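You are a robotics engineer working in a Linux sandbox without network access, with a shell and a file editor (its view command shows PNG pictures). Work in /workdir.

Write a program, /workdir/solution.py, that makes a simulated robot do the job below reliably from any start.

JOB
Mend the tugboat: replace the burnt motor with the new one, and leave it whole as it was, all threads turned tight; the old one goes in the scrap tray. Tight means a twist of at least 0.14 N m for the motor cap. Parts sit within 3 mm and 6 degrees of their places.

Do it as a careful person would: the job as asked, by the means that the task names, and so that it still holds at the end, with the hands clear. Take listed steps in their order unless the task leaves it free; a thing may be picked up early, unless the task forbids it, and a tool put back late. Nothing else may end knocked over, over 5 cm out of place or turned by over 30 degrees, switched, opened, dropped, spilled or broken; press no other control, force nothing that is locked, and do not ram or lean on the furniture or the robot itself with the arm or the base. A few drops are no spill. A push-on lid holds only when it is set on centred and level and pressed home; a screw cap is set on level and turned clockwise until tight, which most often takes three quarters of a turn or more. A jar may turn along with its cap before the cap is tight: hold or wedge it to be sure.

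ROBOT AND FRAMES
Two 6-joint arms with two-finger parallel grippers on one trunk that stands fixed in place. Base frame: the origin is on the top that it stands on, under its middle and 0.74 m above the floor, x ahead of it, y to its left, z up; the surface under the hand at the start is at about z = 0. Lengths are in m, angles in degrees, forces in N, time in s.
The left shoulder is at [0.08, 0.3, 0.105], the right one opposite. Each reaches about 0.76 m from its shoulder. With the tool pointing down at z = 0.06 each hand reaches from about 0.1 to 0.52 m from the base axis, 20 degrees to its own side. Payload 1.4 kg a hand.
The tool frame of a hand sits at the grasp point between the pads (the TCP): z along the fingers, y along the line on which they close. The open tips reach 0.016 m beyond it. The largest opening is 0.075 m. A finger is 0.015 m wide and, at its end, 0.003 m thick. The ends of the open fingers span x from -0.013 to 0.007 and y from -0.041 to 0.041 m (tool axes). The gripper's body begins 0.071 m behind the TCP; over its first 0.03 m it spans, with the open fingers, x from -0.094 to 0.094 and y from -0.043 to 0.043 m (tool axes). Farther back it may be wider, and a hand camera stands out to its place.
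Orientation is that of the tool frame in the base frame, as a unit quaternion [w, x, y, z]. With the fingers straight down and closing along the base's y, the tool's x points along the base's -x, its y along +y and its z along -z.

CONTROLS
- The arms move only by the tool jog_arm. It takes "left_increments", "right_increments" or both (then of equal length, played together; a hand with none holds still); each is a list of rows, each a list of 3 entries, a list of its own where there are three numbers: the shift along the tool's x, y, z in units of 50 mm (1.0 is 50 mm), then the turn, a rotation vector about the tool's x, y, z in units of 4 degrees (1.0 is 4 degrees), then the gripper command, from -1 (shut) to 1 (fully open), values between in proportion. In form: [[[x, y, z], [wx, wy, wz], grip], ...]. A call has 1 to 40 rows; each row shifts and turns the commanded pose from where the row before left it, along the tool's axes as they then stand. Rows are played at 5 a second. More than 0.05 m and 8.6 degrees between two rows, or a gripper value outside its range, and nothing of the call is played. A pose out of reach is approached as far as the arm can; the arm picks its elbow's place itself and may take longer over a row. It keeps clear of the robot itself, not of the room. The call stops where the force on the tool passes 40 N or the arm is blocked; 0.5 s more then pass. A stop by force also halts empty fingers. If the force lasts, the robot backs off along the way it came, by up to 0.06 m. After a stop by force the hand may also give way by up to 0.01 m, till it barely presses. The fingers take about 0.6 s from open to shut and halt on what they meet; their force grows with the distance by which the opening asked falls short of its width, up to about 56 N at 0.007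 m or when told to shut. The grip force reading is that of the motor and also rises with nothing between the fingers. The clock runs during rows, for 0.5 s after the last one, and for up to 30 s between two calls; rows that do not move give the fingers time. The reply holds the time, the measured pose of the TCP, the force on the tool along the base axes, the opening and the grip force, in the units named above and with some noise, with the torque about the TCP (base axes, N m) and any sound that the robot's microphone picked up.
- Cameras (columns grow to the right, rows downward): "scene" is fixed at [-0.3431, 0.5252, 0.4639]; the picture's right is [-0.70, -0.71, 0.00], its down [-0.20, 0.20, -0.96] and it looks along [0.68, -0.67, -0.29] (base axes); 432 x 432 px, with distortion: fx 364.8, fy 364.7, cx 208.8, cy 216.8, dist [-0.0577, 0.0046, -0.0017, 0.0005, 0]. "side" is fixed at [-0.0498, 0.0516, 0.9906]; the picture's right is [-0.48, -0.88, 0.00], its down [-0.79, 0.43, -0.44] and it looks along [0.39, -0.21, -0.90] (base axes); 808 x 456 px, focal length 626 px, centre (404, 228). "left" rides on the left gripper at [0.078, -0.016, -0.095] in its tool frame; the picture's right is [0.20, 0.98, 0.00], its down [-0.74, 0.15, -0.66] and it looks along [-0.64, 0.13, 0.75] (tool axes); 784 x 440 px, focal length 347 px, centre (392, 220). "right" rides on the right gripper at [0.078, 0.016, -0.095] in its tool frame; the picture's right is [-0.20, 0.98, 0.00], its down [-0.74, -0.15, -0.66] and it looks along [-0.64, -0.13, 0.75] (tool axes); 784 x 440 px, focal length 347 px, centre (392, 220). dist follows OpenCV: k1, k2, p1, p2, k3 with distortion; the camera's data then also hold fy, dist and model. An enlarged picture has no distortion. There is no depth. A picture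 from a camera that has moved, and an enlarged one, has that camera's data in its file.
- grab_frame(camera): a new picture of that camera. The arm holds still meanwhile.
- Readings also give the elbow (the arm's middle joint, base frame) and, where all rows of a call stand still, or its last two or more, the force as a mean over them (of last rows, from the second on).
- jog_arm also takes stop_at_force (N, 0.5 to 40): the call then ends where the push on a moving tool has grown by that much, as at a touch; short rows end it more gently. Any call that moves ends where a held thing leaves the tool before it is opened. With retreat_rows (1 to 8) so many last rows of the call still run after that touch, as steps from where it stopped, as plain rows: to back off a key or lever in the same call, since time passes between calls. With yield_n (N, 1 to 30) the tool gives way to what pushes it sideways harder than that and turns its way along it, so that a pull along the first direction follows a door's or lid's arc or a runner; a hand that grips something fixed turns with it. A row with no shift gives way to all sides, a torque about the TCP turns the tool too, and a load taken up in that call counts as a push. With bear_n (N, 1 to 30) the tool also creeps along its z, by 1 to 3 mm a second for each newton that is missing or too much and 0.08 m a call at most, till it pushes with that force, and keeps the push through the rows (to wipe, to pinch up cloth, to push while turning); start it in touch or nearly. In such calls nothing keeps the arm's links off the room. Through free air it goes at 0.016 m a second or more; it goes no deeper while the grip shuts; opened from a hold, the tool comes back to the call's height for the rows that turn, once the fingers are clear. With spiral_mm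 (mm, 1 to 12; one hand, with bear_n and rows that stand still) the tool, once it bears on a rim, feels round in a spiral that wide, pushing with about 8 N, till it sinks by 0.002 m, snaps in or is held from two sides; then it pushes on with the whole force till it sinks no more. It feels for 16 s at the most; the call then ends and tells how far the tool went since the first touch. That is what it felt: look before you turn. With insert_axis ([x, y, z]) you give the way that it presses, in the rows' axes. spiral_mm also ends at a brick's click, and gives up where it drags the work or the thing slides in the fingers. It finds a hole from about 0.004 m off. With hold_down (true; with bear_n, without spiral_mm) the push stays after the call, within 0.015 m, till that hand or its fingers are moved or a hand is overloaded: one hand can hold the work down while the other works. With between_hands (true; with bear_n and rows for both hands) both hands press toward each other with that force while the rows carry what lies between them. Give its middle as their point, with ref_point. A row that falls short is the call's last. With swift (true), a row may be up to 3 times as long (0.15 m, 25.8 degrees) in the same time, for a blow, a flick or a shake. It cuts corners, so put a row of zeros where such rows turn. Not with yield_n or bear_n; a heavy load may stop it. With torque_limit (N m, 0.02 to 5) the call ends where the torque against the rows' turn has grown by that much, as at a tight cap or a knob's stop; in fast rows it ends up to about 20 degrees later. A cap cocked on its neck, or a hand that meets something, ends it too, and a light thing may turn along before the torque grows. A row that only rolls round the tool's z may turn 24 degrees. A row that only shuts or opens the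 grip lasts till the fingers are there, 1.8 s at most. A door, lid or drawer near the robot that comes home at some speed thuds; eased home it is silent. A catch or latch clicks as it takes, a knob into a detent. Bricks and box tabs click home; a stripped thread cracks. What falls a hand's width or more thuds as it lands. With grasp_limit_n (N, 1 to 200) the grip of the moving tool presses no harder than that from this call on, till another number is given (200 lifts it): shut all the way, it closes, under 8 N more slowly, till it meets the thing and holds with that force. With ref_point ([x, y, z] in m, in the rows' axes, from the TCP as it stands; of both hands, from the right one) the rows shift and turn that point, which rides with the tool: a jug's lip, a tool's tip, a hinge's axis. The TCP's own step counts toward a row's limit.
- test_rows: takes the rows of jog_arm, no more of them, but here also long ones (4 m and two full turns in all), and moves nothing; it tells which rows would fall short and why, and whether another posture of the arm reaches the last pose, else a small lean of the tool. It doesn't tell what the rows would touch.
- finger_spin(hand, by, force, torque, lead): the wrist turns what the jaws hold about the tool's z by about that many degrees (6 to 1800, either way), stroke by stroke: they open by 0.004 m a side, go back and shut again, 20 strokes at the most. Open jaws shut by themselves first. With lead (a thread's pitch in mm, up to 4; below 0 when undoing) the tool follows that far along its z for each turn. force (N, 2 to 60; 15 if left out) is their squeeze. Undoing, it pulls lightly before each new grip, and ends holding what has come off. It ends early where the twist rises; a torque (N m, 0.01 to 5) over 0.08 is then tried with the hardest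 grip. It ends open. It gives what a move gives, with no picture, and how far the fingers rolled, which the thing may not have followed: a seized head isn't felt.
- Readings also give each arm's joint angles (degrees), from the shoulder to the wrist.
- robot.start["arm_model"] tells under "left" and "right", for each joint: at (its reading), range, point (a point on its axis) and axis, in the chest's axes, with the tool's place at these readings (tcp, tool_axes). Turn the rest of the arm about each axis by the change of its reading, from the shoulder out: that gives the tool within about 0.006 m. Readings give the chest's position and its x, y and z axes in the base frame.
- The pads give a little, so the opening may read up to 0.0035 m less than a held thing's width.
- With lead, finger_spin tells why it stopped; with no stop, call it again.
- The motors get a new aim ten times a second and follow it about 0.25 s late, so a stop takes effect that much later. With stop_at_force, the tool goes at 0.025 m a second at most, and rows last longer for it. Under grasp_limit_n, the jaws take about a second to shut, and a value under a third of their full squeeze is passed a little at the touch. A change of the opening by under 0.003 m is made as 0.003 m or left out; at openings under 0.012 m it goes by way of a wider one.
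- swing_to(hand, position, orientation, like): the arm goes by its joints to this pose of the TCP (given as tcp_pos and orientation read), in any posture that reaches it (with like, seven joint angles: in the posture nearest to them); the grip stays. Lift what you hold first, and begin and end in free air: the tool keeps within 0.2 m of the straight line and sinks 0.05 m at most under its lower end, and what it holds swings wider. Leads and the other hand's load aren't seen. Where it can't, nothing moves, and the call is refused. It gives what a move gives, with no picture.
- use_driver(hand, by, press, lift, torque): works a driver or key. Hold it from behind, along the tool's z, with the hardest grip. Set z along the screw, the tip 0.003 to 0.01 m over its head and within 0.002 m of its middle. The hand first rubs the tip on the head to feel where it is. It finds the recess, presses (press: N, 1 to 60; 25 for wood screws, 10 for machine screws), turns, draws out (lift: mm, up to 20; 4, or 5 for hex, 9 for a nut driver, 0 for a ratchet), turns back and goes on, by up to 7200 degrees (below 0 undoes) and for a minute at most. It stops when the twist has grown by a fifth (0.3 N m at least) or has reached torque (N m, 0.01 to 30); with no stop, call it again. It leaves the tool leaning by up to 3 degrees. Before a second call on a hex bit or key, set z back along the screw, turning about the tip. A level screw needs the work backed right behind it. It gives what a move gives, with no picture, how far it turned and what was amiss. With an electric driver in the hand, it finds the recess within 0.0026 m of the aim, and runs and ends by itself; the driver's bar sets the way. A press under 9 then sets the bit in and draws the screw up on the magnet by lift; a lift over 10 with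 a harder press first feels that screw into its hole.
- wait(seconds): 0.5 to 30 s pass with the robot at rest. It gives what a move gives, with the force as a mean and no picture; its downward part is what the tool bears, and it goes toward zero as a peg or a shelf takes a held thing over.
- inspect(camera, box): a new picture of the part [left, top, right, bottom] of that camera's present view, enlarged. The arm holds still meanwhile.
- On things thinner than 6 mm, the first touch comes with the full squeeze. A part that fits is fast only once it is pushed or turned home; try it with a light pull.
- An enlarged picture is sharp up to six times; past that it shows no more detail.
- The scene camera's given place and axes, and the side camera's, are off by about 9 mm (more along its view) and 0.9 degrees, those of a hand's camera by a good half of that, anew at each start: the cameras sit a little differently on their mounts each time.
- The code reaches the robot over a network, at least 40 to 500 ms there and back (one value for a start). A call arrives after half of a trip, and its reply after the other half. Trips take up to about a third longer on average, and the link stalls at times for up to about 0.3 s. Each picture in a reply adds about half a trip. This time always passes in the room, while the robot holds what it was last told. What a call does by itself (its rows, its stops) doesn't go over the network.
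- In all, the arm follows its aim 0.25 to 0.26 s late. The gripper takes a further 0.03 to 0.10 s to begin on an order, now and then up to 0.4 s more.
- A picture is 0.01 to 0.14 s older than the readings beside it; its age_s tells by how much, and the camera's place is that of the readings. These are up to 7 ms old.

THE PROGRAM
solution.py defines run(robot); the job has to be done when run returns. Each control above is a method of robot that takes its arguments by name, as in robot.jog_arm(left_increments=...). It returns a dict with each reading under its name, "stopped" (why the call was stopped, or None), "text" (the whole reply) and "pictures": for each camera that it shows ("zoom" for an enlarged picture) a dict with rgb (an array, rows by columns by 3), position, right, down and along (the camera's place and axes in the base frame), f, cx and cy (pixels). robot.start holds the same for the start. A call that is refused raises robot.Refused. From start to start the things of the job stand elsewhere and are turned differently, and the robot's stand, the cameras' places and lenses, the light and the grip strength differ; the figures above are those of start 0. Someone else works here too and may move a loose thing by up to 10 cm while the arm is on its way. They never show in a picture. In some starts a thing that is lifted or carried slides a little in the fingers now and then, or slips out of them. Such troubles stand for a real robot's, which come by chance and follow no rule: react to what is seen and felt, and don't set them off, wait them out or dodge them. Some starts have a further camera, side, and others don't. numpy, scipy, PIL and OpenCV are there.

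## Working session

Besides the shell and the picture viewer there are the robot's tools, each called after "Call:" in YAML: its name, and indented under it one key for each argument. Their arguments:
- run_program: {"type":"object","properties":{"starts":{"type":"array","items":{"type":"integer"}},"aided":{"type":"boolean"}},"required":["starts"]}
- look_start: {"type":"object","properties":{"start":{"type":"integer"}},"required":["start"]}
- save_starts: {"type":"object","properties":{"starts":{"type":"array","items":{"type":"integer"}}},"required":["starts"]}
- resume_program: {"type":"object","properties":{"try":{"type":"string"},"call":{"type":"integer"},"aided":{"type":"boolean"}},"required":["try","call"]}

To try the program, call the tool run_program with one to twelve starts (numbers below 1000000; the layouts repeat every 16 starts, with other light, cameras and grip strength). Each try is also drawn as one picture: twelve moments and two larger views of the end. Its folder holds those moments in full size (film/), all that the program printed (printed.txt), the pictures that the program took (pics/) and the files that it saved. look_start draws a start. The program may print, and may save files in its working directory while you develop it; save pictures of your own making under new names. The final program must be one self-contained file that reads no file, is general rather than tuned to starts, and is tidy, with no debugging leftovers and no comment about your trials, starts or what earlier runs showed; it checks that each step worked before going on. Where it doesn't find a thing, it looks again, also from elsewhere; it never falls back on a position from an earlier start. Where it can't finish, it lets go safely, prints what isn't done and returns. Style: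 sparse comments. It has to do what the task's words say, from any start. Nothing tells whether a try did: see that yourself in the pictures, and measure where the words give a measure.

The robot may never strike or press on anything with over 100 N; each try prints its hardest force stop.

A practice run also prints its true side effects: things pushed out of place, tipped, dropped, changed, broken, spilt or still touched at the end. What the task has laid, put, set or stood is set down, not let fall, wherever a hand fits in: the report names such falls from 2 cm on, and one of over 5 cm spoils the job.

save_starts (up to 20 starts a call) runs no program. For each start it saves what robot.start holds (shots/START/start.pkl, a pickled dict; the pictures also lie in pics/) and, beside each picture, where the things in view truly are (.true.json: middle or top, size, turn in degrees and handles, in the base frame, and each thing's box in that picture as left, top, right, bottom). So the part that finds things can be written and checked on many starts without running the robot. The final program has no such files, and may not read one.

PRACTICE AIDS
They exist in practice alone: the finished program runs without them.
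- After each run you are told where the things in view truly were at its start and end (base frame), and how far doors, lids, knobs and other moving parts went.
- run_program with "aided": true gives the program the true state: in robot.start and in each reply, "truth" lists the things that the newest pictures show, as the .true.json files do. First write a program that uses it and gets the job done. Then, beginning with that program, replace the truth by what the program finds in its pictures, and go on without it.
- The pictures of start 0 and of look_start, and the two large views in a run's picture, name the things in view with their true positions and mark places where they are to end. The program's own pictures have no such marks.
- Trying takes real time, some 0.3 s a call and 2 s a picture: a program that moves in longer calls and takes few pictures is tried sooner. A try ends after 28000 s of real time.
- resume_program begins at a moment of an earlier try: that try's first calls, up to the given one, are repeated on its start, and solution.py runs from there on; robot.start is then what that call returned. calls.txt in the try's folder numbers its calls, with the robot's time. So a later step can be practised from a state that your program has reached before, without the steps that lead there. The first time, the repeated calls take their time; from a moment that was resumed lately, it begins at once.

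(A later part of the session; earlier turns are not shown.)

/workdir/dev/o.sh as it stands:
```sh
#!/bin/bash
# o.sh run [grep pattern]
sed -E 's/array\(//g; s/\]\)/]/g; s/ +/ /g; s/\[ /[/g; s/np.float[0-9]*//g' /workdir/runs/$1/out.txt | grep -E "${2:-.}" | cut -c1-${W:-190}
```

```bash
cd /workdir; cat dev/final.sh; cat dev/mk.sh; ls src; wc -l src/*; ls -d src_*; diff -r src src_052 && echo same
```

```text
#!/bin/bash
cd /workdir; cat src/[a-y]_*.py | grep -vE '^\s*note\(' > solution.py; python3 -m py_compile solution.py; grep -n "note\b\|open(" solution.py; wc -l solution.py; awk 'length>130' solution.py
#!/bin/bash
# usage: mk.sh [last step count] [resume state file]
cd /workdir; { cat src/[a-y]_*.py dev/x_lib.py; echo "LAST=${1:-9}"; echo "RESUME='${2:-}'"; } > solution.py; python3 -m py_compile solution.py
a_geo.py
b_arm.py
c_vis.py
d_model.py
e_things.py
f_sight.py
g_plan.py
h_job.py
  167 src/a_geo.py
  117 src/b_arm.py
  195 src/c_vis.py
  111 src/d_model.py
  144 src/e_things.py
  263 src/f_sight.py
  167 src/g_plan.py
  377 src/h_job.py
 1541 total
src_031
src_033
src_037
src_040
src_046
src_052
src_old
same
```

```bash
cd /workdir; W=170 dev/o.sh 052_start139 | grep -B14 "PRINT Try" | head -60; echo ------; W=170 dev/o.sh 052_start132 | grep -B14 "PRINT Try" | head -60
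```

```text
[469] real 820 cpu 73
[469] choose cabin right 0 6 1.2 0.3 1
[472] see cabin 1.0 276 [0.6 -1.4 -1.2 -0.1 -8. 2.9]
[474] see cabin 0.99 312 [0.3 0.9 -0.3 1.4 -1.2 -1.8]
[474] steer cabin [-0.76 -1.91 -1.21] 0.4
[476] see cabin 0.86 372 [-0.5 -0. -0.4 2.3 -0.2 -1.5]
[476] steer cabin [0.86 1.22 -0.31] 0.5
[478] see cabin 0.85 374 [0.4 0.5 -0.1 -1.1 -0. -0.2]
[478] steer cabin [-1.26 0.18 -0.97] 0.2
[479] clasp cabin 0.0526 0.0542
[481] measure cabin 0.88 361 [1.4 -0.1 0.4 -2.1 1.7 -0.2]
[481] target cabin 1.1 [397.29 -14.93 43.96]
[483] see boat 0.85 99 [0.6 0.6 0.1 -1.1 1.5 2.1]
[484] measure cabin 0.83 298 [1.1 -0.1 8.7 -4.3 -250.7 -7.4]
[484] PRINT Trying again: a pose is out of reach.
------
[274] see boat 0.8 437 [-1.4 -0.6 -0.6 0.9 -1.1 5.1]
[275] measure cap 0.93 69 [-0. -0. 0.2 -1.3 6.3 1.1]
[275] insert cap [0. 0.] [0.2 -0.24] 6.3 [5.4 2.2 8.7]
[277] see boat 0.79 435 [0. -0.2 -0.4 -0.4 -1.2 -1.2]
[278] measure cap 0.91 67 [-0.1 0. -0. -0.8 5.2 0.5]
[278] insert cap lowered 6.4 [1.1 -1.1 8.3]
[281] see boat 0.86 385 [-0.3 0.6 0.7 0.8 3.8 -2.3]
[282] measure cap 0.84 90 [-0.7 -0.2 0.1 -4.8 1.6 -1.4]
[282] seated cap [-0.67 -0.16 6.46 -4.85 1.63 -1.41]
[282] stroke 4.3 right -10.0 [35 230]
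[284] miss [-0.07 -0.33 0.72 2.35 0.02 -0.42]
[285] see boat 0.72 360 [1.1 -0.3 0.2 -4.2 1.7 3.2]
[286] measure cap 0.8 82 [-0.6 -0.4 0.6 0.5 1.4 -0. ]
[287] miss [0.09 -1. -1.54 -0.69 -0.09 0.16]
[287] PRINT Trying again: something is in the way.
```

```bash
cd /workdir; cat src/a_geo.py src/b_arm.py src/c_vis.py
```

```text
"""Replaces the burnt motor of the tugboat. Lengths in m (model corners in mm), angles in degrees."""
import cv2
import numpy as np
from scipy.sparse.csgraph import shortest_path
from scipy.spatial import ConvexHull
from scipy.spatial.transform import Rotation as Rot


class Trouble(Exception):
    """The job cannot go on."""


class Mishap(Trouble):
    """A step went wrong and can be tried again."""


# Geometry

def rotv(v):
    v = np.asarray(v, float)
    a = np.sqrt(v @ v)
    if a < 1e-12:
        return np.eye(3)
    x, y, z = v / a
    K = np.array([[0, -z, y], [z, 0, -x], [-y, x, 0]])
    return np.eye(3) + np.sin(a) * K + (1 - np.cos(a)) * K @ K


def logr(R):
    return Rot.from_matrix(R).as_rotvec()


def about(axis, deg):
    a = np.radians(deg)
    i, j = (axis + 1) % 3, (axis + 2) % 3
    R = np.zeros(np.shape(a) + (3, 3))
    R[..., axis, axis] = 1
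    R[..., i, i] = R[..., j, j] = np.cos(a)
    R[..., j, i] = np.sin(a)
    R[..., i, j] = -np.sin(a)
    return R


def rx(deg):
    return about(0, deg)


def ry(deg):
    return about(1, deg)


def rz(deg):
    return about(2, deg)


def pose(R=np.eye(3), p=(0, 0, 0)):
    T = np.zeros(np.broadcast_shapes(np.shape(R)[:-2], np.shape(p)[:-1]) + (4, 4))
    T[..., :3, :3], T[..., :3, 3], T[..., 3, 3] = R, p, 1
    return T


def shift(x=0.0, y=0.0, z=0.0):
    return pose(p=np.stack(np.broadcast_arrays(x, y, z), -1))


def inv(T):
    R = np.swapaxes(T[..., :3, :3], -1, -2)
    return pose(R, -(R @ T[..., :3, 3:])[..., 0])


def apply(T, P):
    P = np.asarray(P, float)
    return P @ np.swapaxes(T[..., :3, :3], -1, -2) + (T[..., None, :3, 3] if P.ndim > 1 else T[..., :3, 3])


def twist(T, x):
    return T @ pose(rotv(x[3:]), x[:3])


def untwist(A, B):
    D = inv(A) @ B
    return np.r_[D[:3, 3], logr(D[:3, :3])]


def gap(A, B):
    """Distance and angle between two poses."""
    x = untwist(A, B)
    return norm(x[:3]), np.degrees(norm(x[3:]))


def between(A, B, step=0.01, turn=5.0):
    d, a = gap(A, B)
    x = untwist(A, B)
    return np.array([twist(A, x * s) for s in np.linspace(0, 1, int(max(d / step, a / turn)) + 2)])


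def jacobian(f, n):
    """How the pose f(x) twists with each of the n entries of x."""
    T = f(np.zeros(n))
    return np.array([untwist(T, f(1e-5 * e)) / 1e-5 for e in np.eye(n)]).T


def heading(v):
    return np.degrees(np.arctan2(v[..., 1], v[..., 0]))


def wrap(deg):
    return (deg + 180) % 360 - 180


norm = np.linalg.norm
DOWN = np.diag([-1.0, 1.0, -1.0])


class Chain:
    """A swivel, three hinges in one plane and a two-joint wrist, measured off the arm model."""

    def __init__(self, model, chest):
        keep = norm(model['axis'], axis=1) > 0.5
        points, axes = np.array(model['point'])[keep] + chest, np.array(model['axis'])[keep]
        sign = np.where([1, 0, 0, 0, 1, 1], np.sign(axes[0, 2]), 1)
        mid = np.array([0, 0, 0, 0, 90, 0])
        at = (np.array(model['at'])[keep] - mid) * sign + mid
        self.lo, self.hi = np.sort((np.array(model['range'])[keep].T - mid) * sign + mid, 0)
        self.base = points[0] * [1, 1, 0]
        wrist = points[4] + axes[4] * ((points[5] - points[4]) @ axes[4])
        flat = (np.array([*points[1:4], wrist]) - self.base) @ rz(at[0]) @ [1, 0, 1j]
        self.shoulder = flat[0]
        self.links = np.diff(flat) * np.exp(1j * np.radians(np.cumsum(at[1:4])))
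        self.tip = (model['tcp'] + chest - wrist) @ self.axes(at)

    @staticmethod
    def axes(q):
        return rz(q[..., 0]) @ ry(q[..., 1:4].sum(-1) - 180) @ rx(90 - q[..., 4]) @ rz(-q[..., 5]) @ DOWN

    def bones(self, q):
        """Shoulder, elbow, wrist hinge and wrist."""
        steps = self.links * np.exp(-1j * np.radians(np.cumsum(q[..., 1:4], -1)))
        flat = self.shoulder + np.cumsum(np.concatenate([0 * steps[..., :1], steps], -1), -1)
        a = np.radians(q[..., :1])
        return self.base + np.stack([flat.real * np.cos(a), flat.real * np.sin(a), flat.imag], -1)

    def fk(self, q):
        R = self.axes(q)
        return pose(R, self.bones(q)[..., 3, :] + R @ self.tip)

    def ik(self, T):
        """Joint angles with the elbow up; NaN where the pose is too far."""
        R = T[..., :3, :3]
        wrist = T[..., :3, 3] - R @ self.tip - self.base
        swivel = heading(wrist)
        M = rz(-swivel) @ R @ DOWN
        pitch = np.degrees(np.arctan2(M[..., 0, 2], M[..., 2, 2])) + 180
        side = 90 + np.degrees(np.arcsin(np.clip(M[..., 1, 2], -1, 1)))
        roll = -np.degrees(np.arctan2(M[..., 1, 0], M[..., 1, 1]))
        upper, fore, last = self.links
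        w = np.hypot(wrist[..., 0], wrist[..., 1]) + 1j * wrist[..., 2] - self.shoulder
        w = w - last * np.exp(-1j * np.radians(pitch))
        cos = (abs(w) ** 2 + abs(upper) ** 2 - abs(fore) ** 2) / (2 * abs(w) * abs(upper))
        arm = w / abs(w) * abs(upper) * np.exp(1j * np.arccos(np.where(abs(cos) < 1, cos, np.nan)))
        lift = np.degrees(np.angle(upper * arm.conj()))
        bend = np.degrees(np.angle(fore * (w - arm).conj())) - lift
        return np.stack([swivel, lift, wrap(bend - 90) + 90, wrap(pitch - lift - bend), side, roll], -1)

    def room(self, q):
        """Least distance of the joints from their limits."""
        return np.nan_to_num(np.minimum(q - self.lo, self.hi - q).min(-1), nan=-90)


# Arms

class Arm:
    """One arm. Its readings differ from the truth by joint offsets, which the looks estimate."""
    STILL = np.array([0.04, 0.05, 0.05, 0.08, 0.08, 0.2])
    RUN_UP = np.array([0.5, 0.7, 0.8, -1.0, 0.9, 0.7])
    SAG = np.array([0, 0.5, -0.4, 0.5, 0, 0])
    STIFFNESS = np.array([80, 80, 80, 10, 10, 10])

    def __init__(self, robot, side):
        self.robot, self.side = robot, side
        self.chain = Chain(robot.start['arm_model'][side], np.array(robot.start['chest position']))
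        self.read(robot.start)
        self.aim, self.lag, self.way = self.q, np.array([0.3, 1.0, 1.0, 1.2, 0.9, 0.6]), np.zeros(6)
        self.bias, self.drift, self.looked_from = self.SAG, np.zeros(6), self.q
        self.grip, self.load, self.heard, self.sighted, self.glimpses = 1.0, None, '', False, []
        self.guarded, self.barred = False, []
        picture = robot.start['pictures'][side]
        axes = Rot.from_matrix(np.transpose([picture[k] for k in ('right', 'down', 'along')]))
        self.eye, self.gain = inv(self.chain.fk(self.q)) @ pose(axes.as_matrix(), picture['position']), np.float32(1 / 255)

    def read(self, reply):
        s = self.side
        R = Rot.from_quat(np.roll(reply[s + '_orientation'], -1)).as_matrix()
        self.q = self.chain.ik(pose(R, reply[s + '_tcp_pos']))
        self.width = reply[s + '_gripper_width']
        self.force, self.torque = np.array(reply[s + '_ft_force']), np.array(reply[s + '_wrist_torque'])

    @property
    def T(self):
        return self.fk(self.q)

    @property
    def camera(self):
        return self.T @ self.eye

    def fk(self, q):
        return self.chain.fk(q + self.bias + self.drift)

    def ik(self, T):
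        return self.chain.ik(T) - self.bias - self.drift

    def posture(self, q):
        """The right arm's joint angles, mirrored for the left one."""
        return np.array(q, float) if self.side == 'right' else np.multiply(q, [-1, 1, 1, 1, -1, -1]) + [0, 0, 0, 0, 180, 0]

    def send(self, aims, rest=0, **options):
        """Plays joint aims as rows; returns why the motion stopped, if it did."""
        rows, stopped, told = [], None, ''
        for q in aims:
            D = untwist(self.chain.fk(self.aim), self.chain.fk(q))
            n = int(max(norm(D[:3]) / 0.048, norm(D[3:]) / 0.145)) + 1
            rows += [[(rotv(-D[3:] * i / n) @ D[:3] / n / 0.05).tolist(), (np.degrees(D[3:]) / n / 4).tolist(), self.grip]
                     for i in range(n)]
            self.aim = q
        rows += [[[0, 0, 0], [0, 0, 0], self.grip]] * rest
        while rows and not stopped:
            reply = self.robot.jog_arm(**{self.side + '_increments': rows[:40]}, **options)
            self.read(reply)
            rows, stopped, told = rows[40:], reply['stopped'], told + reply['text']
        self.heard = ''.join(line for line in told.split('\n') if 'heard' in line) or self.heard
        self.guarded = 'would meet' in told
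        if stopped or 'out of reach' in told:
            self.aim = self.q
        if self.load and self.width < self.load.width(self.T) - 0.008:
            thing, self.load = self.load, None
            thing.lose()
            raise Mishap(f'the {thing.name} slipped out of the fingers')
        return stopped

    def follow(self, path, free=True):
        """Runs along joint angles, leading each joint by the lag that its friction causes. In free air
        the lead is taken off at the end, and what is still missed corrects the idea of the commanded pose."""
        start = at = self.q
        lead, way, aims = np.clip(self.aim - at, -self.lag, self.lag), self.way, []
        for q in path:
            moving = abs(q - at) > self.STILL
            way = np.where(moving, np.sign(q - at), way)
            lead, at = np.where(moving, way * self.lag, lead), np.where(moving, q, at)
            aims.append(np.clip(at + lead, self.chain.lo + 0.3, self.chain.hi - 0.3))
        if self.send(aims + aims[-1:] * 2 + [at] * free):
            raise Mishap('the arm was stopped on its way')
        if free and self.aim is at:
            miss = (at - self.q) * (at != start)
            note('miss', miss) if abs(miss).max() > 1.5 else 0
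            small = np.clip(miss, -0.5, 0.5)
            self.lag = np.clip(self.lag + 0.2 * small * way * (way == -self.way), 0.1, 2.0)
            self.aim = at - np.clip(miss, -2, 2) + 0.35 * small
        self.way = way

    def line(self, T, step=0.012, free=True):
        path = self.ik(between(self.T, T, step)[1:])
        if self.chain.room(path).min() < -4:
            raise Mishap('a pose is out of reach')
        self.follow(path, free)

    def land(self, T, free=True):
        """Comes down onto a pose with a run-up of every joint, as a short step would stick or jump."""
        q = self.ik(T)
        path = self.ik(between(self.T, self.fk(q - self.RUN_UP))[1:]) if self.chain.room(q) > -2 else q[None]
        if self.chain.room(path).min() < -2:
            raise Mishap('a pose is out of reach')
        self.follow([*path, path[-1], q], free)
        if self.guarded:
            self.barred += [q, q]
            raise Mishap('the hand would meet the robot')

    def bearing(self, q, force):
        """The aim that pushes straight down with a force, without a twist, from the posture q."""
        sinks = (self.fk(q)[2, 3] - self.fk(q + 1e-3 * np.eye(6))[:, 2, 3]) / np.radians(1e-3)
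        return q + np.degrees(force * sinks / self.STIFFNESS)

    def fingers(self, width, force=200):
        self.grip = float(np.clip(width / 0.0375 - 1, -1, 1))
        self.send([self.q], 2 if width else 6, grasp_limit_n=force)


# Pictures

ANY = (np.nan,) * 3
OPPONENT = np.array([[0.33, 1.0, 0.5], [0.33, -1.0, 0.5], [0.33, 0.0, -1.0]], np.float32)


class Solid:
    """A convex body of one colour."""

    def __init__(self, corners, colour=ANY, edges=True):
        self.v, self.colour, self.edges = np.asarray(corners, float) / 1000, colour, edges
        faces = ConvexHull(self.v).equations
        self.planes = faces[np.unique(faces.round(5), axis=0, return_index=True)[1]]

    def placed(self, T):
        normals = self.planes[:, :3] @ T[:3, :3].T
        return normals, self.planes[:, 3] - normals @ T[:3, 3]

    def depth(self, T, rays):
        """Depth at which each ray from the origin enters the body placed at T."""
        normals, offsets = self.placed(T)
        slope = rays @ normals.T
        t = -offsets / np.where(abs(slope) < 1e-12, 1e-12, slope)
        enter, leave = np.where(slope < 0, t, -np.inf).max(1), np.where(slope >= 0, t, np.inf).min(1)
        return np.where((enter < leave) & (enter > 0), enter, np.inf)


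class View:
    """A picture, with the bodies (in the camera's frame) that may hide what is looked for."""

    def __init__(self, img, f, centre, blocks=()):
        self.img, self.f, self.c, self.blocks = img, f, centre, list(blocks)
        self.size = np.array(img.shape[1::-1])
        self.soft = cv2.GaussianBlur(img, (0, 0), 0.7)

    def shrunk(self, k):
        k = max(1, int(round(k)))
        img = cv2.resize(self.img, None, fx=1 / k, fy=1 / k, interpolation=cv2.INTER_AREA)
        return View(img, self.f / k, (self.c + 0.5) / k - 0.5, self.blocks)

    def pixels(self, P):
        return P[..., :2] / np.maximum(P[..., 2:], 1e-3) * self.f + self.c

    def rays(self, uv):
        return np.concatenate([(uv - self.c) / self.f, np.ones(uv.shape[:-1] + (1,))], -1)

    def inside(self, uv, margin=3):
        return ((uv >= margin) & (uv < self.size - margin)).all(-1)

    def sample(self, uv, img=None):
        return cv2.remap(self.soft if img is None else img, uv.astype(np.float32), None, cv2.INTER_LINEAR,
                         borderMode=cv2.BORDER_REPLICATE)

    def hidden(self, margin):
        """Mask of the pixels within a margin of the blocking bodies."""
        mask = np.zeros(self.img.shape[:2], np.uint8)
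        for solid, T in self.blocks:
            P = apply(T, solid.v)
            if P[:, 2].max() > 0:
                cv2.fillConvexPoly(mask, cv2.convexHull(np.clip(self.pixels(P), -1e5, 1e5).astype(np.int32)), 1)
        return cv2.dilate(mask, np.ones((2 * margin + 1,) * 2, np.uint8))


def step_score(seen, colour, ground):
    """How well a step of colour that is seen agrees with one from a ground to a body's colour. Where either
    is ANY, all contrast counts; for a vivid body chiefly that towards its own hue."""
    seen, wanted, hue = seen @ OPPONENT, (colour - ground) @ OPPONENT, colour @ OPPONENT * [0, 1, 1]
    size, contrast, vivid = norm(wanted, axis=-1), norm(seen, axis=-1), norm(hue, axis=-1)
    along = (seen * wanted).sum(-1) / size
    across = np.sqrt(np.maximum(contrast ** 2 - along ** 2, 0))
    plain, tinted = np.tanh(contrast / 0.15), np.tanh((seen * hue).sum(-1) / np.maximum(vivid, 0.4) / 0.15)
    vague = 0.2 * (plain + np.where(vivid > 0.4, np.maximum(tinted, 0), plain))
    return np.where(np.isnan(size), vague, (along - 0.5 * across) / size)


class Outline:
    """Points on the visible silhouettes of a model, each with the colours expected inside and outside it."""

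    def __init__(self, view, model, T, ground, spacing=4.0):
        found = [np.zeros((0, 6))]
        for k, solid in enumerate(model):
            P = apply(T, solid.v)
            if not solid.edges or P[:, 2].min() < 0.01:
                continue
            uv = view.pixels(P)
            a = cv2.convexHull(uv.astype(np.float32), returnPoints=False).ravel()
            b = np.roll(a, -1)
            side = uv[b] - uv[a]
            length = np.hypot(*side.T) + 1e-9
            ends = np.cumsum(length)
            n = int(np.clip(ends[-1] / spacing, 8, 400))
            at = (np.arange(n) + 0.5) * ends[-1] / n
            i = np.searchsorted(ends, at)
            f = 1 - (ends[i] - at) / length[i]
            f = f * P[a[i], 2] / (f * P[a[i], 2] + (1 - f) * P[b[i], 2])
            points = solid.v[a[i]] + f[:, None] * (solid.v[b[i]] - solid.v[a[i]])
            found.append(np.c_[points, side[i, 1] / length[i], -side[i, 0] / length[i], np.full(n, k)])
        found = np.concatenate(found)
        found = found[view.inside(view.pixels(apply(T, found[:, :3])))]
        points, normals, owner = found[:, :3], found[:, 3:5], found[:, 5]
        P = apply(T, points)
        across = np.array([-0.4, -1.6, 0.4, 1.6])[:, None, None]
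        rays = view.rays(view.pixels(P) + across * normals).reshape(-1, 3)
        scene = [(solid, T) for solid in model] + view.blocks
        depths = np.array([s.depth(at, rays) for s, at in scene] + [np.full(len(rays), 1e3)])
        hit, depth = depths.argmin(0).reshape(4, -1), depths.min(0).reshape(4, -1)
        colour = np.array([s.colour for s in model] + [ANY] * len(view.blocks) + [ground])[hit]
        mixed = (abs(colour[::2] - colour[1::2]).sum(-1) > 0.05).any(0)
        ok = (hit[0] == owner) & (depth[2] > P[:, 2] - 0.0015) & ~mixed & ~(norm(colour[0] - colour[2], axis=1) < 0.12)
        self.points, self.normals, self.owner, self.colours = points[ok], normals[ok], owner[ok], colour[::2, ok, None]

    def match(self, view, T, reach):
        """The best edge along each normal, and how far it can be trusted."""
        uv = view.pixels(apply(T, self.points))
        k = np.arange(-reach - 2, reach + 2.01, 0.5)
        profile = view.sample(uv[:, None] + k[:, None] * self.normals[:, None])
        score = step_score(profile[:, :-4] - profile[:, 4:], *self.colours)
        before, at, after, k = score[:, :-2], score[:, 1:-1], score[:, 2:], k[3:-3]
        worth = np.where((at >= before) & (at > after), at, 0) * np.exp(-0.5 * (k / (reach + 0.5)) ** 2)
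        best = np.arange(len(uv)), worth.argmax(1)
        a, b, c = before[best], at[best], after[best]
        away = k[best[1]] + np.clip(0.25 * (a - c) / np.minimum(a - 2 * b + c, -1e-9), -1, 1)
        level = max(np.percentile(b, 70), 0.15)
        trust = np.where((worth[best] > 0) & (b > 0.25 * level), np.minimum(b / level, 1), 0)
        return uv + away[:, None] * self.normals, trust

    def misfit(self, view, T, edges):
        P = apply(T, self.points)
        pull = np.c_[self.normals, -(self.normals * P[:, :2]).sum(1) / P[:, 2]] * view.f / P[:, 2:] @ T[:3, :3]
        return ((edges - view.pixels(P)) * self.normals).sum(1), np.c_[pull, np.cross(self.points, pull)]


class Fit:
    """The pose near a guess (camera frame) that lays a model's outline on the picture's edges, with
    the share and the count of the points that meet an edge, and whether every piece in sight has some."""

    def __init__(self, view, model, guess, spread, ground, start, reaches):
        prior = np.linalg.inv(spread)
        self.T, self.spread, self.share, self.count, self.whole = start, spread, 0.0, 0, False
        T = start
        for reach in reaches:
            outline = Outline(view, model, T, ground)
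            if len(outline.points) < 12:
                return
            for _ in range(2):
                edges, trust = outline.match(view, T, reach)
                for _ in range(3):
                    miss, J = outline.misfit(view, T, edges)
                    w = trust / (1 + (miss / (0.4 * reach)) ** 2) ** 2 / max(1.0, 0.3 * reach) ** 2
                    H = J.T @ (J * w[:, None]) + prior
                    T = twist(T, np.linalg.solve(H, J.T @ (w * miss) - prior @ untwist(guess, T)))
        good = (trust > 0) & (abs(miss) < 1.0)
        self.T, self.spread, self.share, self.count = T, np.linalg.inv(H), good.mean(), good.sum()
        pieces = [good[outline.owner == k] for k in range(len(model))]
        self.whole = self.share > 0.75 or all(piece.mean() > 0.1 for piece in pieces if len(piece) >= 15)
        note(keep=(self, view, outline, good))


def slide(view, model, T, ground, reach):
    """Turns the line of sight by up to reach pixels onto the best edges; gives a score and the pose."""
    outline = Outline(view, model, T, ground, 6.0)
    if len(outline.points) < 10:
        return 0.0, T
    uv = view.pixels(apply(T, outline.points))
    blurred = cv2.GaussianBlur(view.img, (0, 0), 1.3)
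    k = np.arange(-(reach // 2), reach // 2 + 1) * 2.0
    moves = np.stack(np.meshgrid(k, k), -1).reshape(-1, 2)
    at, n = uv[:, None] + moves, 2 * outline.normals[:, None]
    score = step_score(view.sample(at - n, blurred) - view.sample(at + n, blurred), *outline.colours)
    score = np.clip(score, 0, 0.35).sum(0) / (len(uv) + 5)
    a, b = view.rays(uv.mean(0)), view.rays(uv.mean(0) + moves[score.argmax()])
    return score.max(), pose(rotv(np.cross(a, b) / norm(a) / norm(b))) @ T


def coloured_blobs(view, size, channel):
    """Middles of the patches in which one colour channel stands out, the largest first."""
    main, b, c = np.roll(np.moveaxis(view.soft, -1, 0), -channel, 0)
    mask = (main - np.maximum(b, c) > 0.12 * (main + b + c) + 0.02) & (view.hidden(2) == 0)
    mask = cv2.morphologyEx(mask.astype(np.uint8), cv2.MORPH_OPEN, np.ones((5, 5), np.uint8))
    _, _, stats, middles = cv2.connectedComponentsWithStats(mask)
    return [middles[i] for i in np.argsort(-stats[:, 4]) if i and stats[i, 4] > size ** 2]


def small_blobs(view, size):
    """Middles of the patches of about that many pixels that have edges all round, the clearest first."""
    img = np.sqrt(view.soft) @ OPPONENT
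    free = view.hidden(3) == 0
    gx, gy = (cv2.Sobel(img, -1, *d) * free[..., None] for d in ((1, 0), (0, 1)))
    xx, xy, yy = (cv2.GaussianBlur(p.sum(-1), (0, 0), 0.4 * size) for p in (gx * gx, gx * gy, gy * gy))
    weakest = xx + yy - np.hypot(xx - yy, 2 * xy)
    top = cv2.dilate(weakest, np.ones((int(size),) * 2, np.uint8))
    rows, cols = np.nonzero(free & (weakest == top) & (weakest > 2 * np.median(np.r_[0, weakest[free]])))
    return list(np.c_[cols, rows][np.argsort(-weakest[rows, cols])].astype(float))
```

```bash
cd /workdir; cat src/d_model.py src/e_things.py
```

```text
# Models

TAN, DARK, STEEL, RED = (0.78, 0.66, 0.44), (0.2, 0.2, 0.2), (0.7, 0.7, 0.72), (0.72, 0.17, 0.16)
WHITE, CREAM, LIGHT, GREY = (0.8, 0.78, 0.74), (0.75, 0.73, 0.68), (0.9, 0.88, 0.84), (0.55, 0.54, 0.5)
YELLOW, BRASS, ORANGE, BROWN = (0.75, 0.52, 0.06), (0.65, 0.5, 0.12), (0.75, 0.35, 0.1), (0.25, 0.17, 0.14)
MAT, BLUE, GLASS = (0.35, 0.45, 0.55), (0.1, 0.25, 0.65), (0.15, 0.3, 0.5)


def prism(outline, z0, z1):
    return [(x, y, z) for z in (z0, z1) for x, y in outline]


def box(x0, x1, y0, y1, z0, z1):
    return prism([(x0, y0), (x1, y0), (x1, y1), (x0, y1)], z0, z1)


def ring(r, z, x=0, y=0, n=32):
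    return [(x + r * np.cos(a), y + r * np.sin(a), z) for a in np.arange(n) * 2 * np.pi / n]


def drum(r, z0, z1, x=0, y=0, n=32):
    return ring(r, z0, x, y, n) + ring(r, z1, x, y, n)


def boat_model():
    """The open boat in its cradle; the origin is on the table under the well, x points to the bow."""
    half = [(-90.8, 15.7), (-85.2, 27.8), (-72, 35.4), (-30, 37.4), (20.2, 37.4), (52, 33.4), (77.5, 21.6), (95.3, 5.8)]
    deck = np.array([(x, -y) for x, y in half] + [(98.5, 0)] + half[::-1])
    out = (np.roll(deck, -1, 0) - deck) @ [[0, -1], [1, 0]]
    out /= norm(out, axis=1)[:, None]
    rail = deck + 2.85 * (out + np.roll(out, 1, 0)) / (1 + (out * np.roll(out, 1, 0)).sum(1))[:, None]
    parts = [Solid(box(-112.1, 112.1, -55.8, 55.8, 0, 9.7), STEEL),
             Solid(prism(deck, 43, 44), TAN), Solid(prism(rail, 40.8, 43.9), DARK),
             Solid(prism(rail * 0.97, 39, 40) + prism(rail * [0.8, 0.5], 14, 15), RED, False),
             Solid(drum(20.15, 44, 55.4), WHITE), Solid(drum(16.3, 55.4, 66), WHITE), Solid(drum(12.75, 66, 66.02), GREY)]
    for s in (-1, 1):
        for x0, x1, y0, y1, x2, y2 in ((s * 29.15, s * 32.5, -20.4, 20.4, s * 29.45, 20.4),
                                       (-29.15, 29.15, s * 20.45, s * 23.45, 29.15, s * 20.75)):
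            parts += [Solid(box(x0, x1, y0, y1, 47.3, 47.31) + box(x0, x2, y0, y2, 49.05, 49.06), LIGHT),
                      Solid(box(x0, x1, y0, y1, 44, 47.3), GREY, False)]
        parts += [Solid(drum(3.7, 9.7, 11.6, x, s * 50.4, 12), DARK) for x in (-106.7, 106.7)]
        for x in (-56.35, 50.3):
            parts += [Solid(box(x - 6, x + 6, s * 32.2, s * 50.2, 45, 48.7), STEEL),
                      Solid(box(x - 6, x + 6, s * 42, s * 50.2, 9.7, 45), STEEL, False)]
    for x in (-72.4, 76.5):
        parts += [Solid(drum(4.1, 53, 54, x, 0, 12), DARK), Solid(drum(3, 44, 53, x, 0, 8), DARK, False)]
    bulk = [box(-112, 112, -56, 56, 0, 10), prism(rail[::2], 0, 47), drum(21, 0, 56, n=8), drum(17, 0, 66, n=8)]
    bulk += [box(x - 6, x + 6, -50, 50, 0, 49) for x in (-56, 50)] + [box(x - 4, x + 4, -4, 4, 0, 54) for x in (-72, 76)]
    return parts, [Solid(b) for b in bulk]


def cabin_model():
    parts = [Solid(box(-37, 37, -27, 27, 45.4, 47.9), RED),
             Solid(box(-35.6, 35.6, -25.1, 25.1, 0, 45.4) + box(-35, 35, -25.7, 25.7, 0, 45.4), WHITE),
             Solid(ring(10.1, 47.9, -15.2) + ring(9.3, 66, -15.2), YELLOW), Solid(drum(9.35, 66, 72, -15.2), DARK)]
    parts += [Solid(box(35.5, 35.9, y - 5.95, y + 5.95, 27.4, 38.8), GLASS) for y in (-14.7, 0, 14.7)]
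    return parts, [Solid(box(-37, 37, -27, 27, 0, 48)), Solid(drum(10.5, 48, 72, -15, n=8))]


def cap_model():
    parts = [Solid(drum(19.8, 0, 25.5) + ring(19.1, 28) + ring(18.3, 29), BLUE)]
    return parts, [Solid(drum(20.5, 0, 29, n=8))]


def motor_model(can, end):
    """The origin is at the pinion's tip."""
    parts = [Solid(drum(2.8, 0.3, 7, n=12)), Solid(ring(11.3, 7) + drum(12, 7.7, 28.6), can),
             Solid(drum(12, 28.6, 32.9) + ring(11.3, 33.6), end), Solid(drum(4, 33.6, 35.2, n=16), BRASS)]
    return parts, [Solid(drum(12.5, 7, 35, n=8)), Solid(drum(3, 0, 7, n=4))]


def tray_model():
    parts = [Solid(box(-50, 50, -37, 37, 0, 22) + box(-47, 47, -40, 40, 0, 22), ORANGE)]
    walls = [box(-50, 50, s * 36, s * 40, 0, 22) for s in (-1, 1)] + [box(s * 46, s * 50, -40, 40, 0, 22) for s in (-1, 1)]
    return parts, [Solid(b) for b in walls + [box(-50, 50, -40, 40, 0, 4)]]


def leaflet_model(x0, x1):
    """A leaning sheet with its foot on the x axis, solid down to the table; fingertips may pass its toe."""
    return Solid([(x, y, z) for x in (x0, x1) for y, z in ((14, 0), (14, 24), (152, 267), (195, 267), (195, 0))])


def hand_model(width, slack=0.0):
    tip = [(7, 0, 16), (7, 2.8, 16.5), (-4.2, 0, 16.4), (-4.2, 2, 15.4), (7.3, 0, -11.3), (7.3, 7.5, -11.3),
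           (-45, 0, -32), (-45, 2, -34)]
    root = [(7.3, 0.5, -11.3), (7.3, 7.5, -11.3), (-45, 0.5, -33), (7.7, 22.5, -48), (7.7, 0.5, -48),
            (-60, 1, -48), (-60, 8, -48)]
    parts = [Solid(box(-100, 9, -70, 70, -90, -58), DARK, False)]
    for s in (-1, 1):
        for shape in (tip, root, box(-62, 8, 0, 23, -64, -48)):
            corners = [(x, s * (width * 500 + 0.16 + y + (slack if y > 1 else -slack)), z + slack) for x, y, z in shape]
            parts.append(Solid(corners, DARK, shape in (tip, root)))
    return parts


def hand_balls(width, eye):
    """Balls (x, y, z, radius) that stand for the hand, its fingertips' way in, its camera and its line of sight."""
    finger = [(1, -4, 11, 4), (7, 3, 16, 0), (-5, 2, 16, 0), (7, 5, 2, 0), (-20, 2, 0, 1), (7, 8, -12, 1), (-32, 2, -14, 2),
              (-45, 3, -27, 3), (7, 15, -30, 2), (-20, 8, -30, 2), (7, 23, -48, 3), (-25, 15, -48, 3), (-60, 8, -40, 3)]
    balls = [(x, s * (width * 500 + y), z, r) for x, y, z, r in finger for s in (-1, 1)]
    balls += [(x, y, z, 4) for x, z in ((-96, -50), (-75, -47), (-45, -62), (-20, -62), (6, -62), (6, -90), (-96, -72))
              for y in (-43, -21, 0, 21, 43)]
    balls += [(-46, 0, -110, 33), (-46, 0, -140, 33), (-44, 0, -170, 42), (25, 0, -118, 18), (55, 0, -118, 18)]
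    sight = [[*eye[:3, 3] * k, 0.003] for k in (0.3, 0.5, 0.7)]
    return np.r_[np.array(balls) / 1000, sight, [[*apply(eye, [0, 0, -0.014]), 0.023]]]


TRUNK = [((0, 0, 0), (0, 0, 0.015), 0.056), ((0, 0, 0), (0, 0, 0.1), 0.042), ((0, 0, 0.1), (-0.12, 0, 0.55), 0.03)]
GUARDED = [((0, 0, 0), (0, 0, 0.05), 0.068)] + [((0.05, y, 0), (0.05, y, 0.014), 0.125) for y in (-0.3, 0.3)]


# Things

SPINS = pose(rz(np.arange(0, 360, 15)))
UPRIGHT = np.eye(4)[None]


def lying(length, radius):
    return SPINS @ pose(ry(-90), [length / 2, 0, radius])


def leaning(leans, point, pad):
    """Tool poses that put a point of the pads on a point of a thing, leaning about the closing line."""
    return pose(ry(leans) @ DOWN, point) @ shift(*np.negative(pad))


class Thing:
    """Something that rests on the table, sits in the boat or rides in a hand."""
    hue, ground, round = 0, ANY, False

    def __init__(self, name, shape, grain, rests):
        self.name, (self.model, self.bulk), self.grain, self.rests = name, shape, grain, rests
        self.corners = np.concatenate([solid.v for solid in self.bulk])
        self.middle = (self.corners.min(0) + self.corners.max(0)) / 2
        self.radius = norm(self.corners - self.middle, axis=1).max()
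        self.mark, self.on, self.local, self.last = self.middle, None, None, None

    @property
    def T(self):
        return self.local if self.on is None else self.on.T @ self.local

    @property
    def place(self):
        return apply(self.T, self.middle)

    def put(self, T, on=None):
        T = T if on is None else inv(on.T) @ T
        self.on, self.local = on, pose(rotv(logr(T[:3, :3])), T[:3, 3])

    def clearance(self, places):
        """How far places on the table are from its footprint."""
        hull = ConvexHull(apply(self.T, self.corners)[:, :2]).equations
        return (places[:, :2] @ hull[:, :2].T + hull[:, 2]).max(1)

    def resembles(self, view, T):
        return True

    def lose(self):
        self.last, self.on, self.local = self.place, None, None


class Boat(Thing):
    """Its cabin belongs to its model until that is lifted off."""
    ground = MAT

    def __init__(self):
        self.hull, bulk = boat_model()
        cabin = [Solid(apply(Cabin.seat, s.v) * 1000, s.colour) for s in cabin_model()[0]]
        super().__init__('boat', (self.hull + cabin, bulk), 0.001, SPINS)
        self.mark = np.array([0, 0, 0.092])


class Part(Thing):
    """A thing that the hand takes. Over its seat in the boat it comes to lie below the height sunk,
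    clears the rim at the height rim, and everything else at the height rise."""

    def drawbacks(self, grasps, eye):
        return 0

    def width(self, tool):
        """How wide it is between the fingers of a tool at this pose."""
        return np.ptp(apply(inv(tool) @ self.T, np.concatenate([s.v for s in self.model]))[:, 1])

    @property
    def height(self):
        """How far it stands above its seat."""
        return self.T[2, 3] - self.seat[2, 3]

    @property
    def straight(self):
        """On the boat: whether it stands upright over its seat."""
        return norm(self.local[:2, 3]) < 0.004 and self.local[2, 2] > 0.99

    def alike(self, poses):
        """All poses in which it looks as in these."""
        return (poses[:, None] @ SPINS).reshape(-1, 4, 4) if self.round else poses


class Cabin(Part):
    opening, force, seat, sunk, rim, rise = 0.075, 35, shift(z=0.044), 0.0026, 0.005, 0.053

    def __init__(self):
        super().__init__('cabin', cabin_model(), 0.0006, SPINS)
        self.mark = np.array([0, 0, 0.048])
        grasps = leaning(np.arange(-20, 31, 10), self.mark - [0, 0, 0.0014], [-0.009, 0, -0.005])
        self.grasps = np.r_[grasps, pose(rz(180)) @ grasps]


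class Cap(Part):
    opening, force, seat, sunk, rim, rise = 0.06, 25, shift(z=0.056), 0.0075, 0.01, 0.035
    hue, round = 2, True
    PITCH, THREAD = 0.002, 0.006

    def __init__(self):
        super().__init__('cap', cap_model(), 0.0008, np.r_[UPRIGHT, lying(0.029, 0.0198)])
        flat = np.array([50, 60, 75, 90, 105, 120])
        self.grasps = leaning(np.r_[-20, -10, 0, 10, 20, 30, 45, flat, -flat], [0, 0, 0.018], [0, 0, 0.005])

    def drawbacks(self, grasps, eye):
        """The flat grasps are meant for a cap that lies on its side."""
        return 2.0 * (grasps[:, 2, 2] > -0.67)


class Motor(Part):
    force, seat, sunk, rim, rise = 40, shift(z=0.0454), 0.004, 0.0136, 0.034
    hue, round = None, True

    def __init__(self, name, can, end):
        super().__init__(name, motor_model(can, end), 0.0004, np.r_[UPRIGHT, lying(0.0352, 0.012)])
        self.shiny = can is ANY
        leans = np.array([-45, -30, -15, 0, 15, 30, 45, 52, 60, 75, 90, 105, 120])
        leans = np.r_[leans, -leans[leans > 50]]
        grasps = leaning(leans, [0, 0, 0], [0.0015, 0, 0.011])
        lowest = apply(grasps, [[0.007, 0, 0.016], [-0.005, 0, 0.016]])[..., 2].min(-1)
        by_the_ends = pose(ry(90) @ rz(np.array([-90, 90])), [0, 0, 0.0176]) @ grasps[3]
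        self.grasps = np.r_[shift(z=np.where(abs(leans) <= 60, 0.024 - lowest, 0.021)) @ grasps, by_the_ends]

    @property
    def opening(self):
        """The fingers have little room where it stands beside the trunk."""
        return 0.034 if self.local is not None and norm(self.place[:2]) < 0.1 and self.T[2, 2] > 0.9 else 0.042

    def drawbacks(self, grasps, eye):
        """A shiny motor is hard to measure when it is seen along its axis."""
        sight = apply(grasps, eye[:3, 3]) - self.middle
        return 8 * self.shiny * np.exp(-(np.arccos(abs(sight[:, 2]) / norm(sight, axis=1)) / 0.3) ** 2)

    def resembles(self, view, T):
        """The new motor has a light end, the burnt one a dark end."""
        end = apply(T, np.array(ring(12, 31) + ring(8, 33.6)) / 1000)
        shade = np.median(view.sample(view.pixels(end[np.argsort(norm(end, axis=1))[:16]])[None]))
        note('shade', self.name, shade)
        return (shade > 0.45) == self.shiny
```

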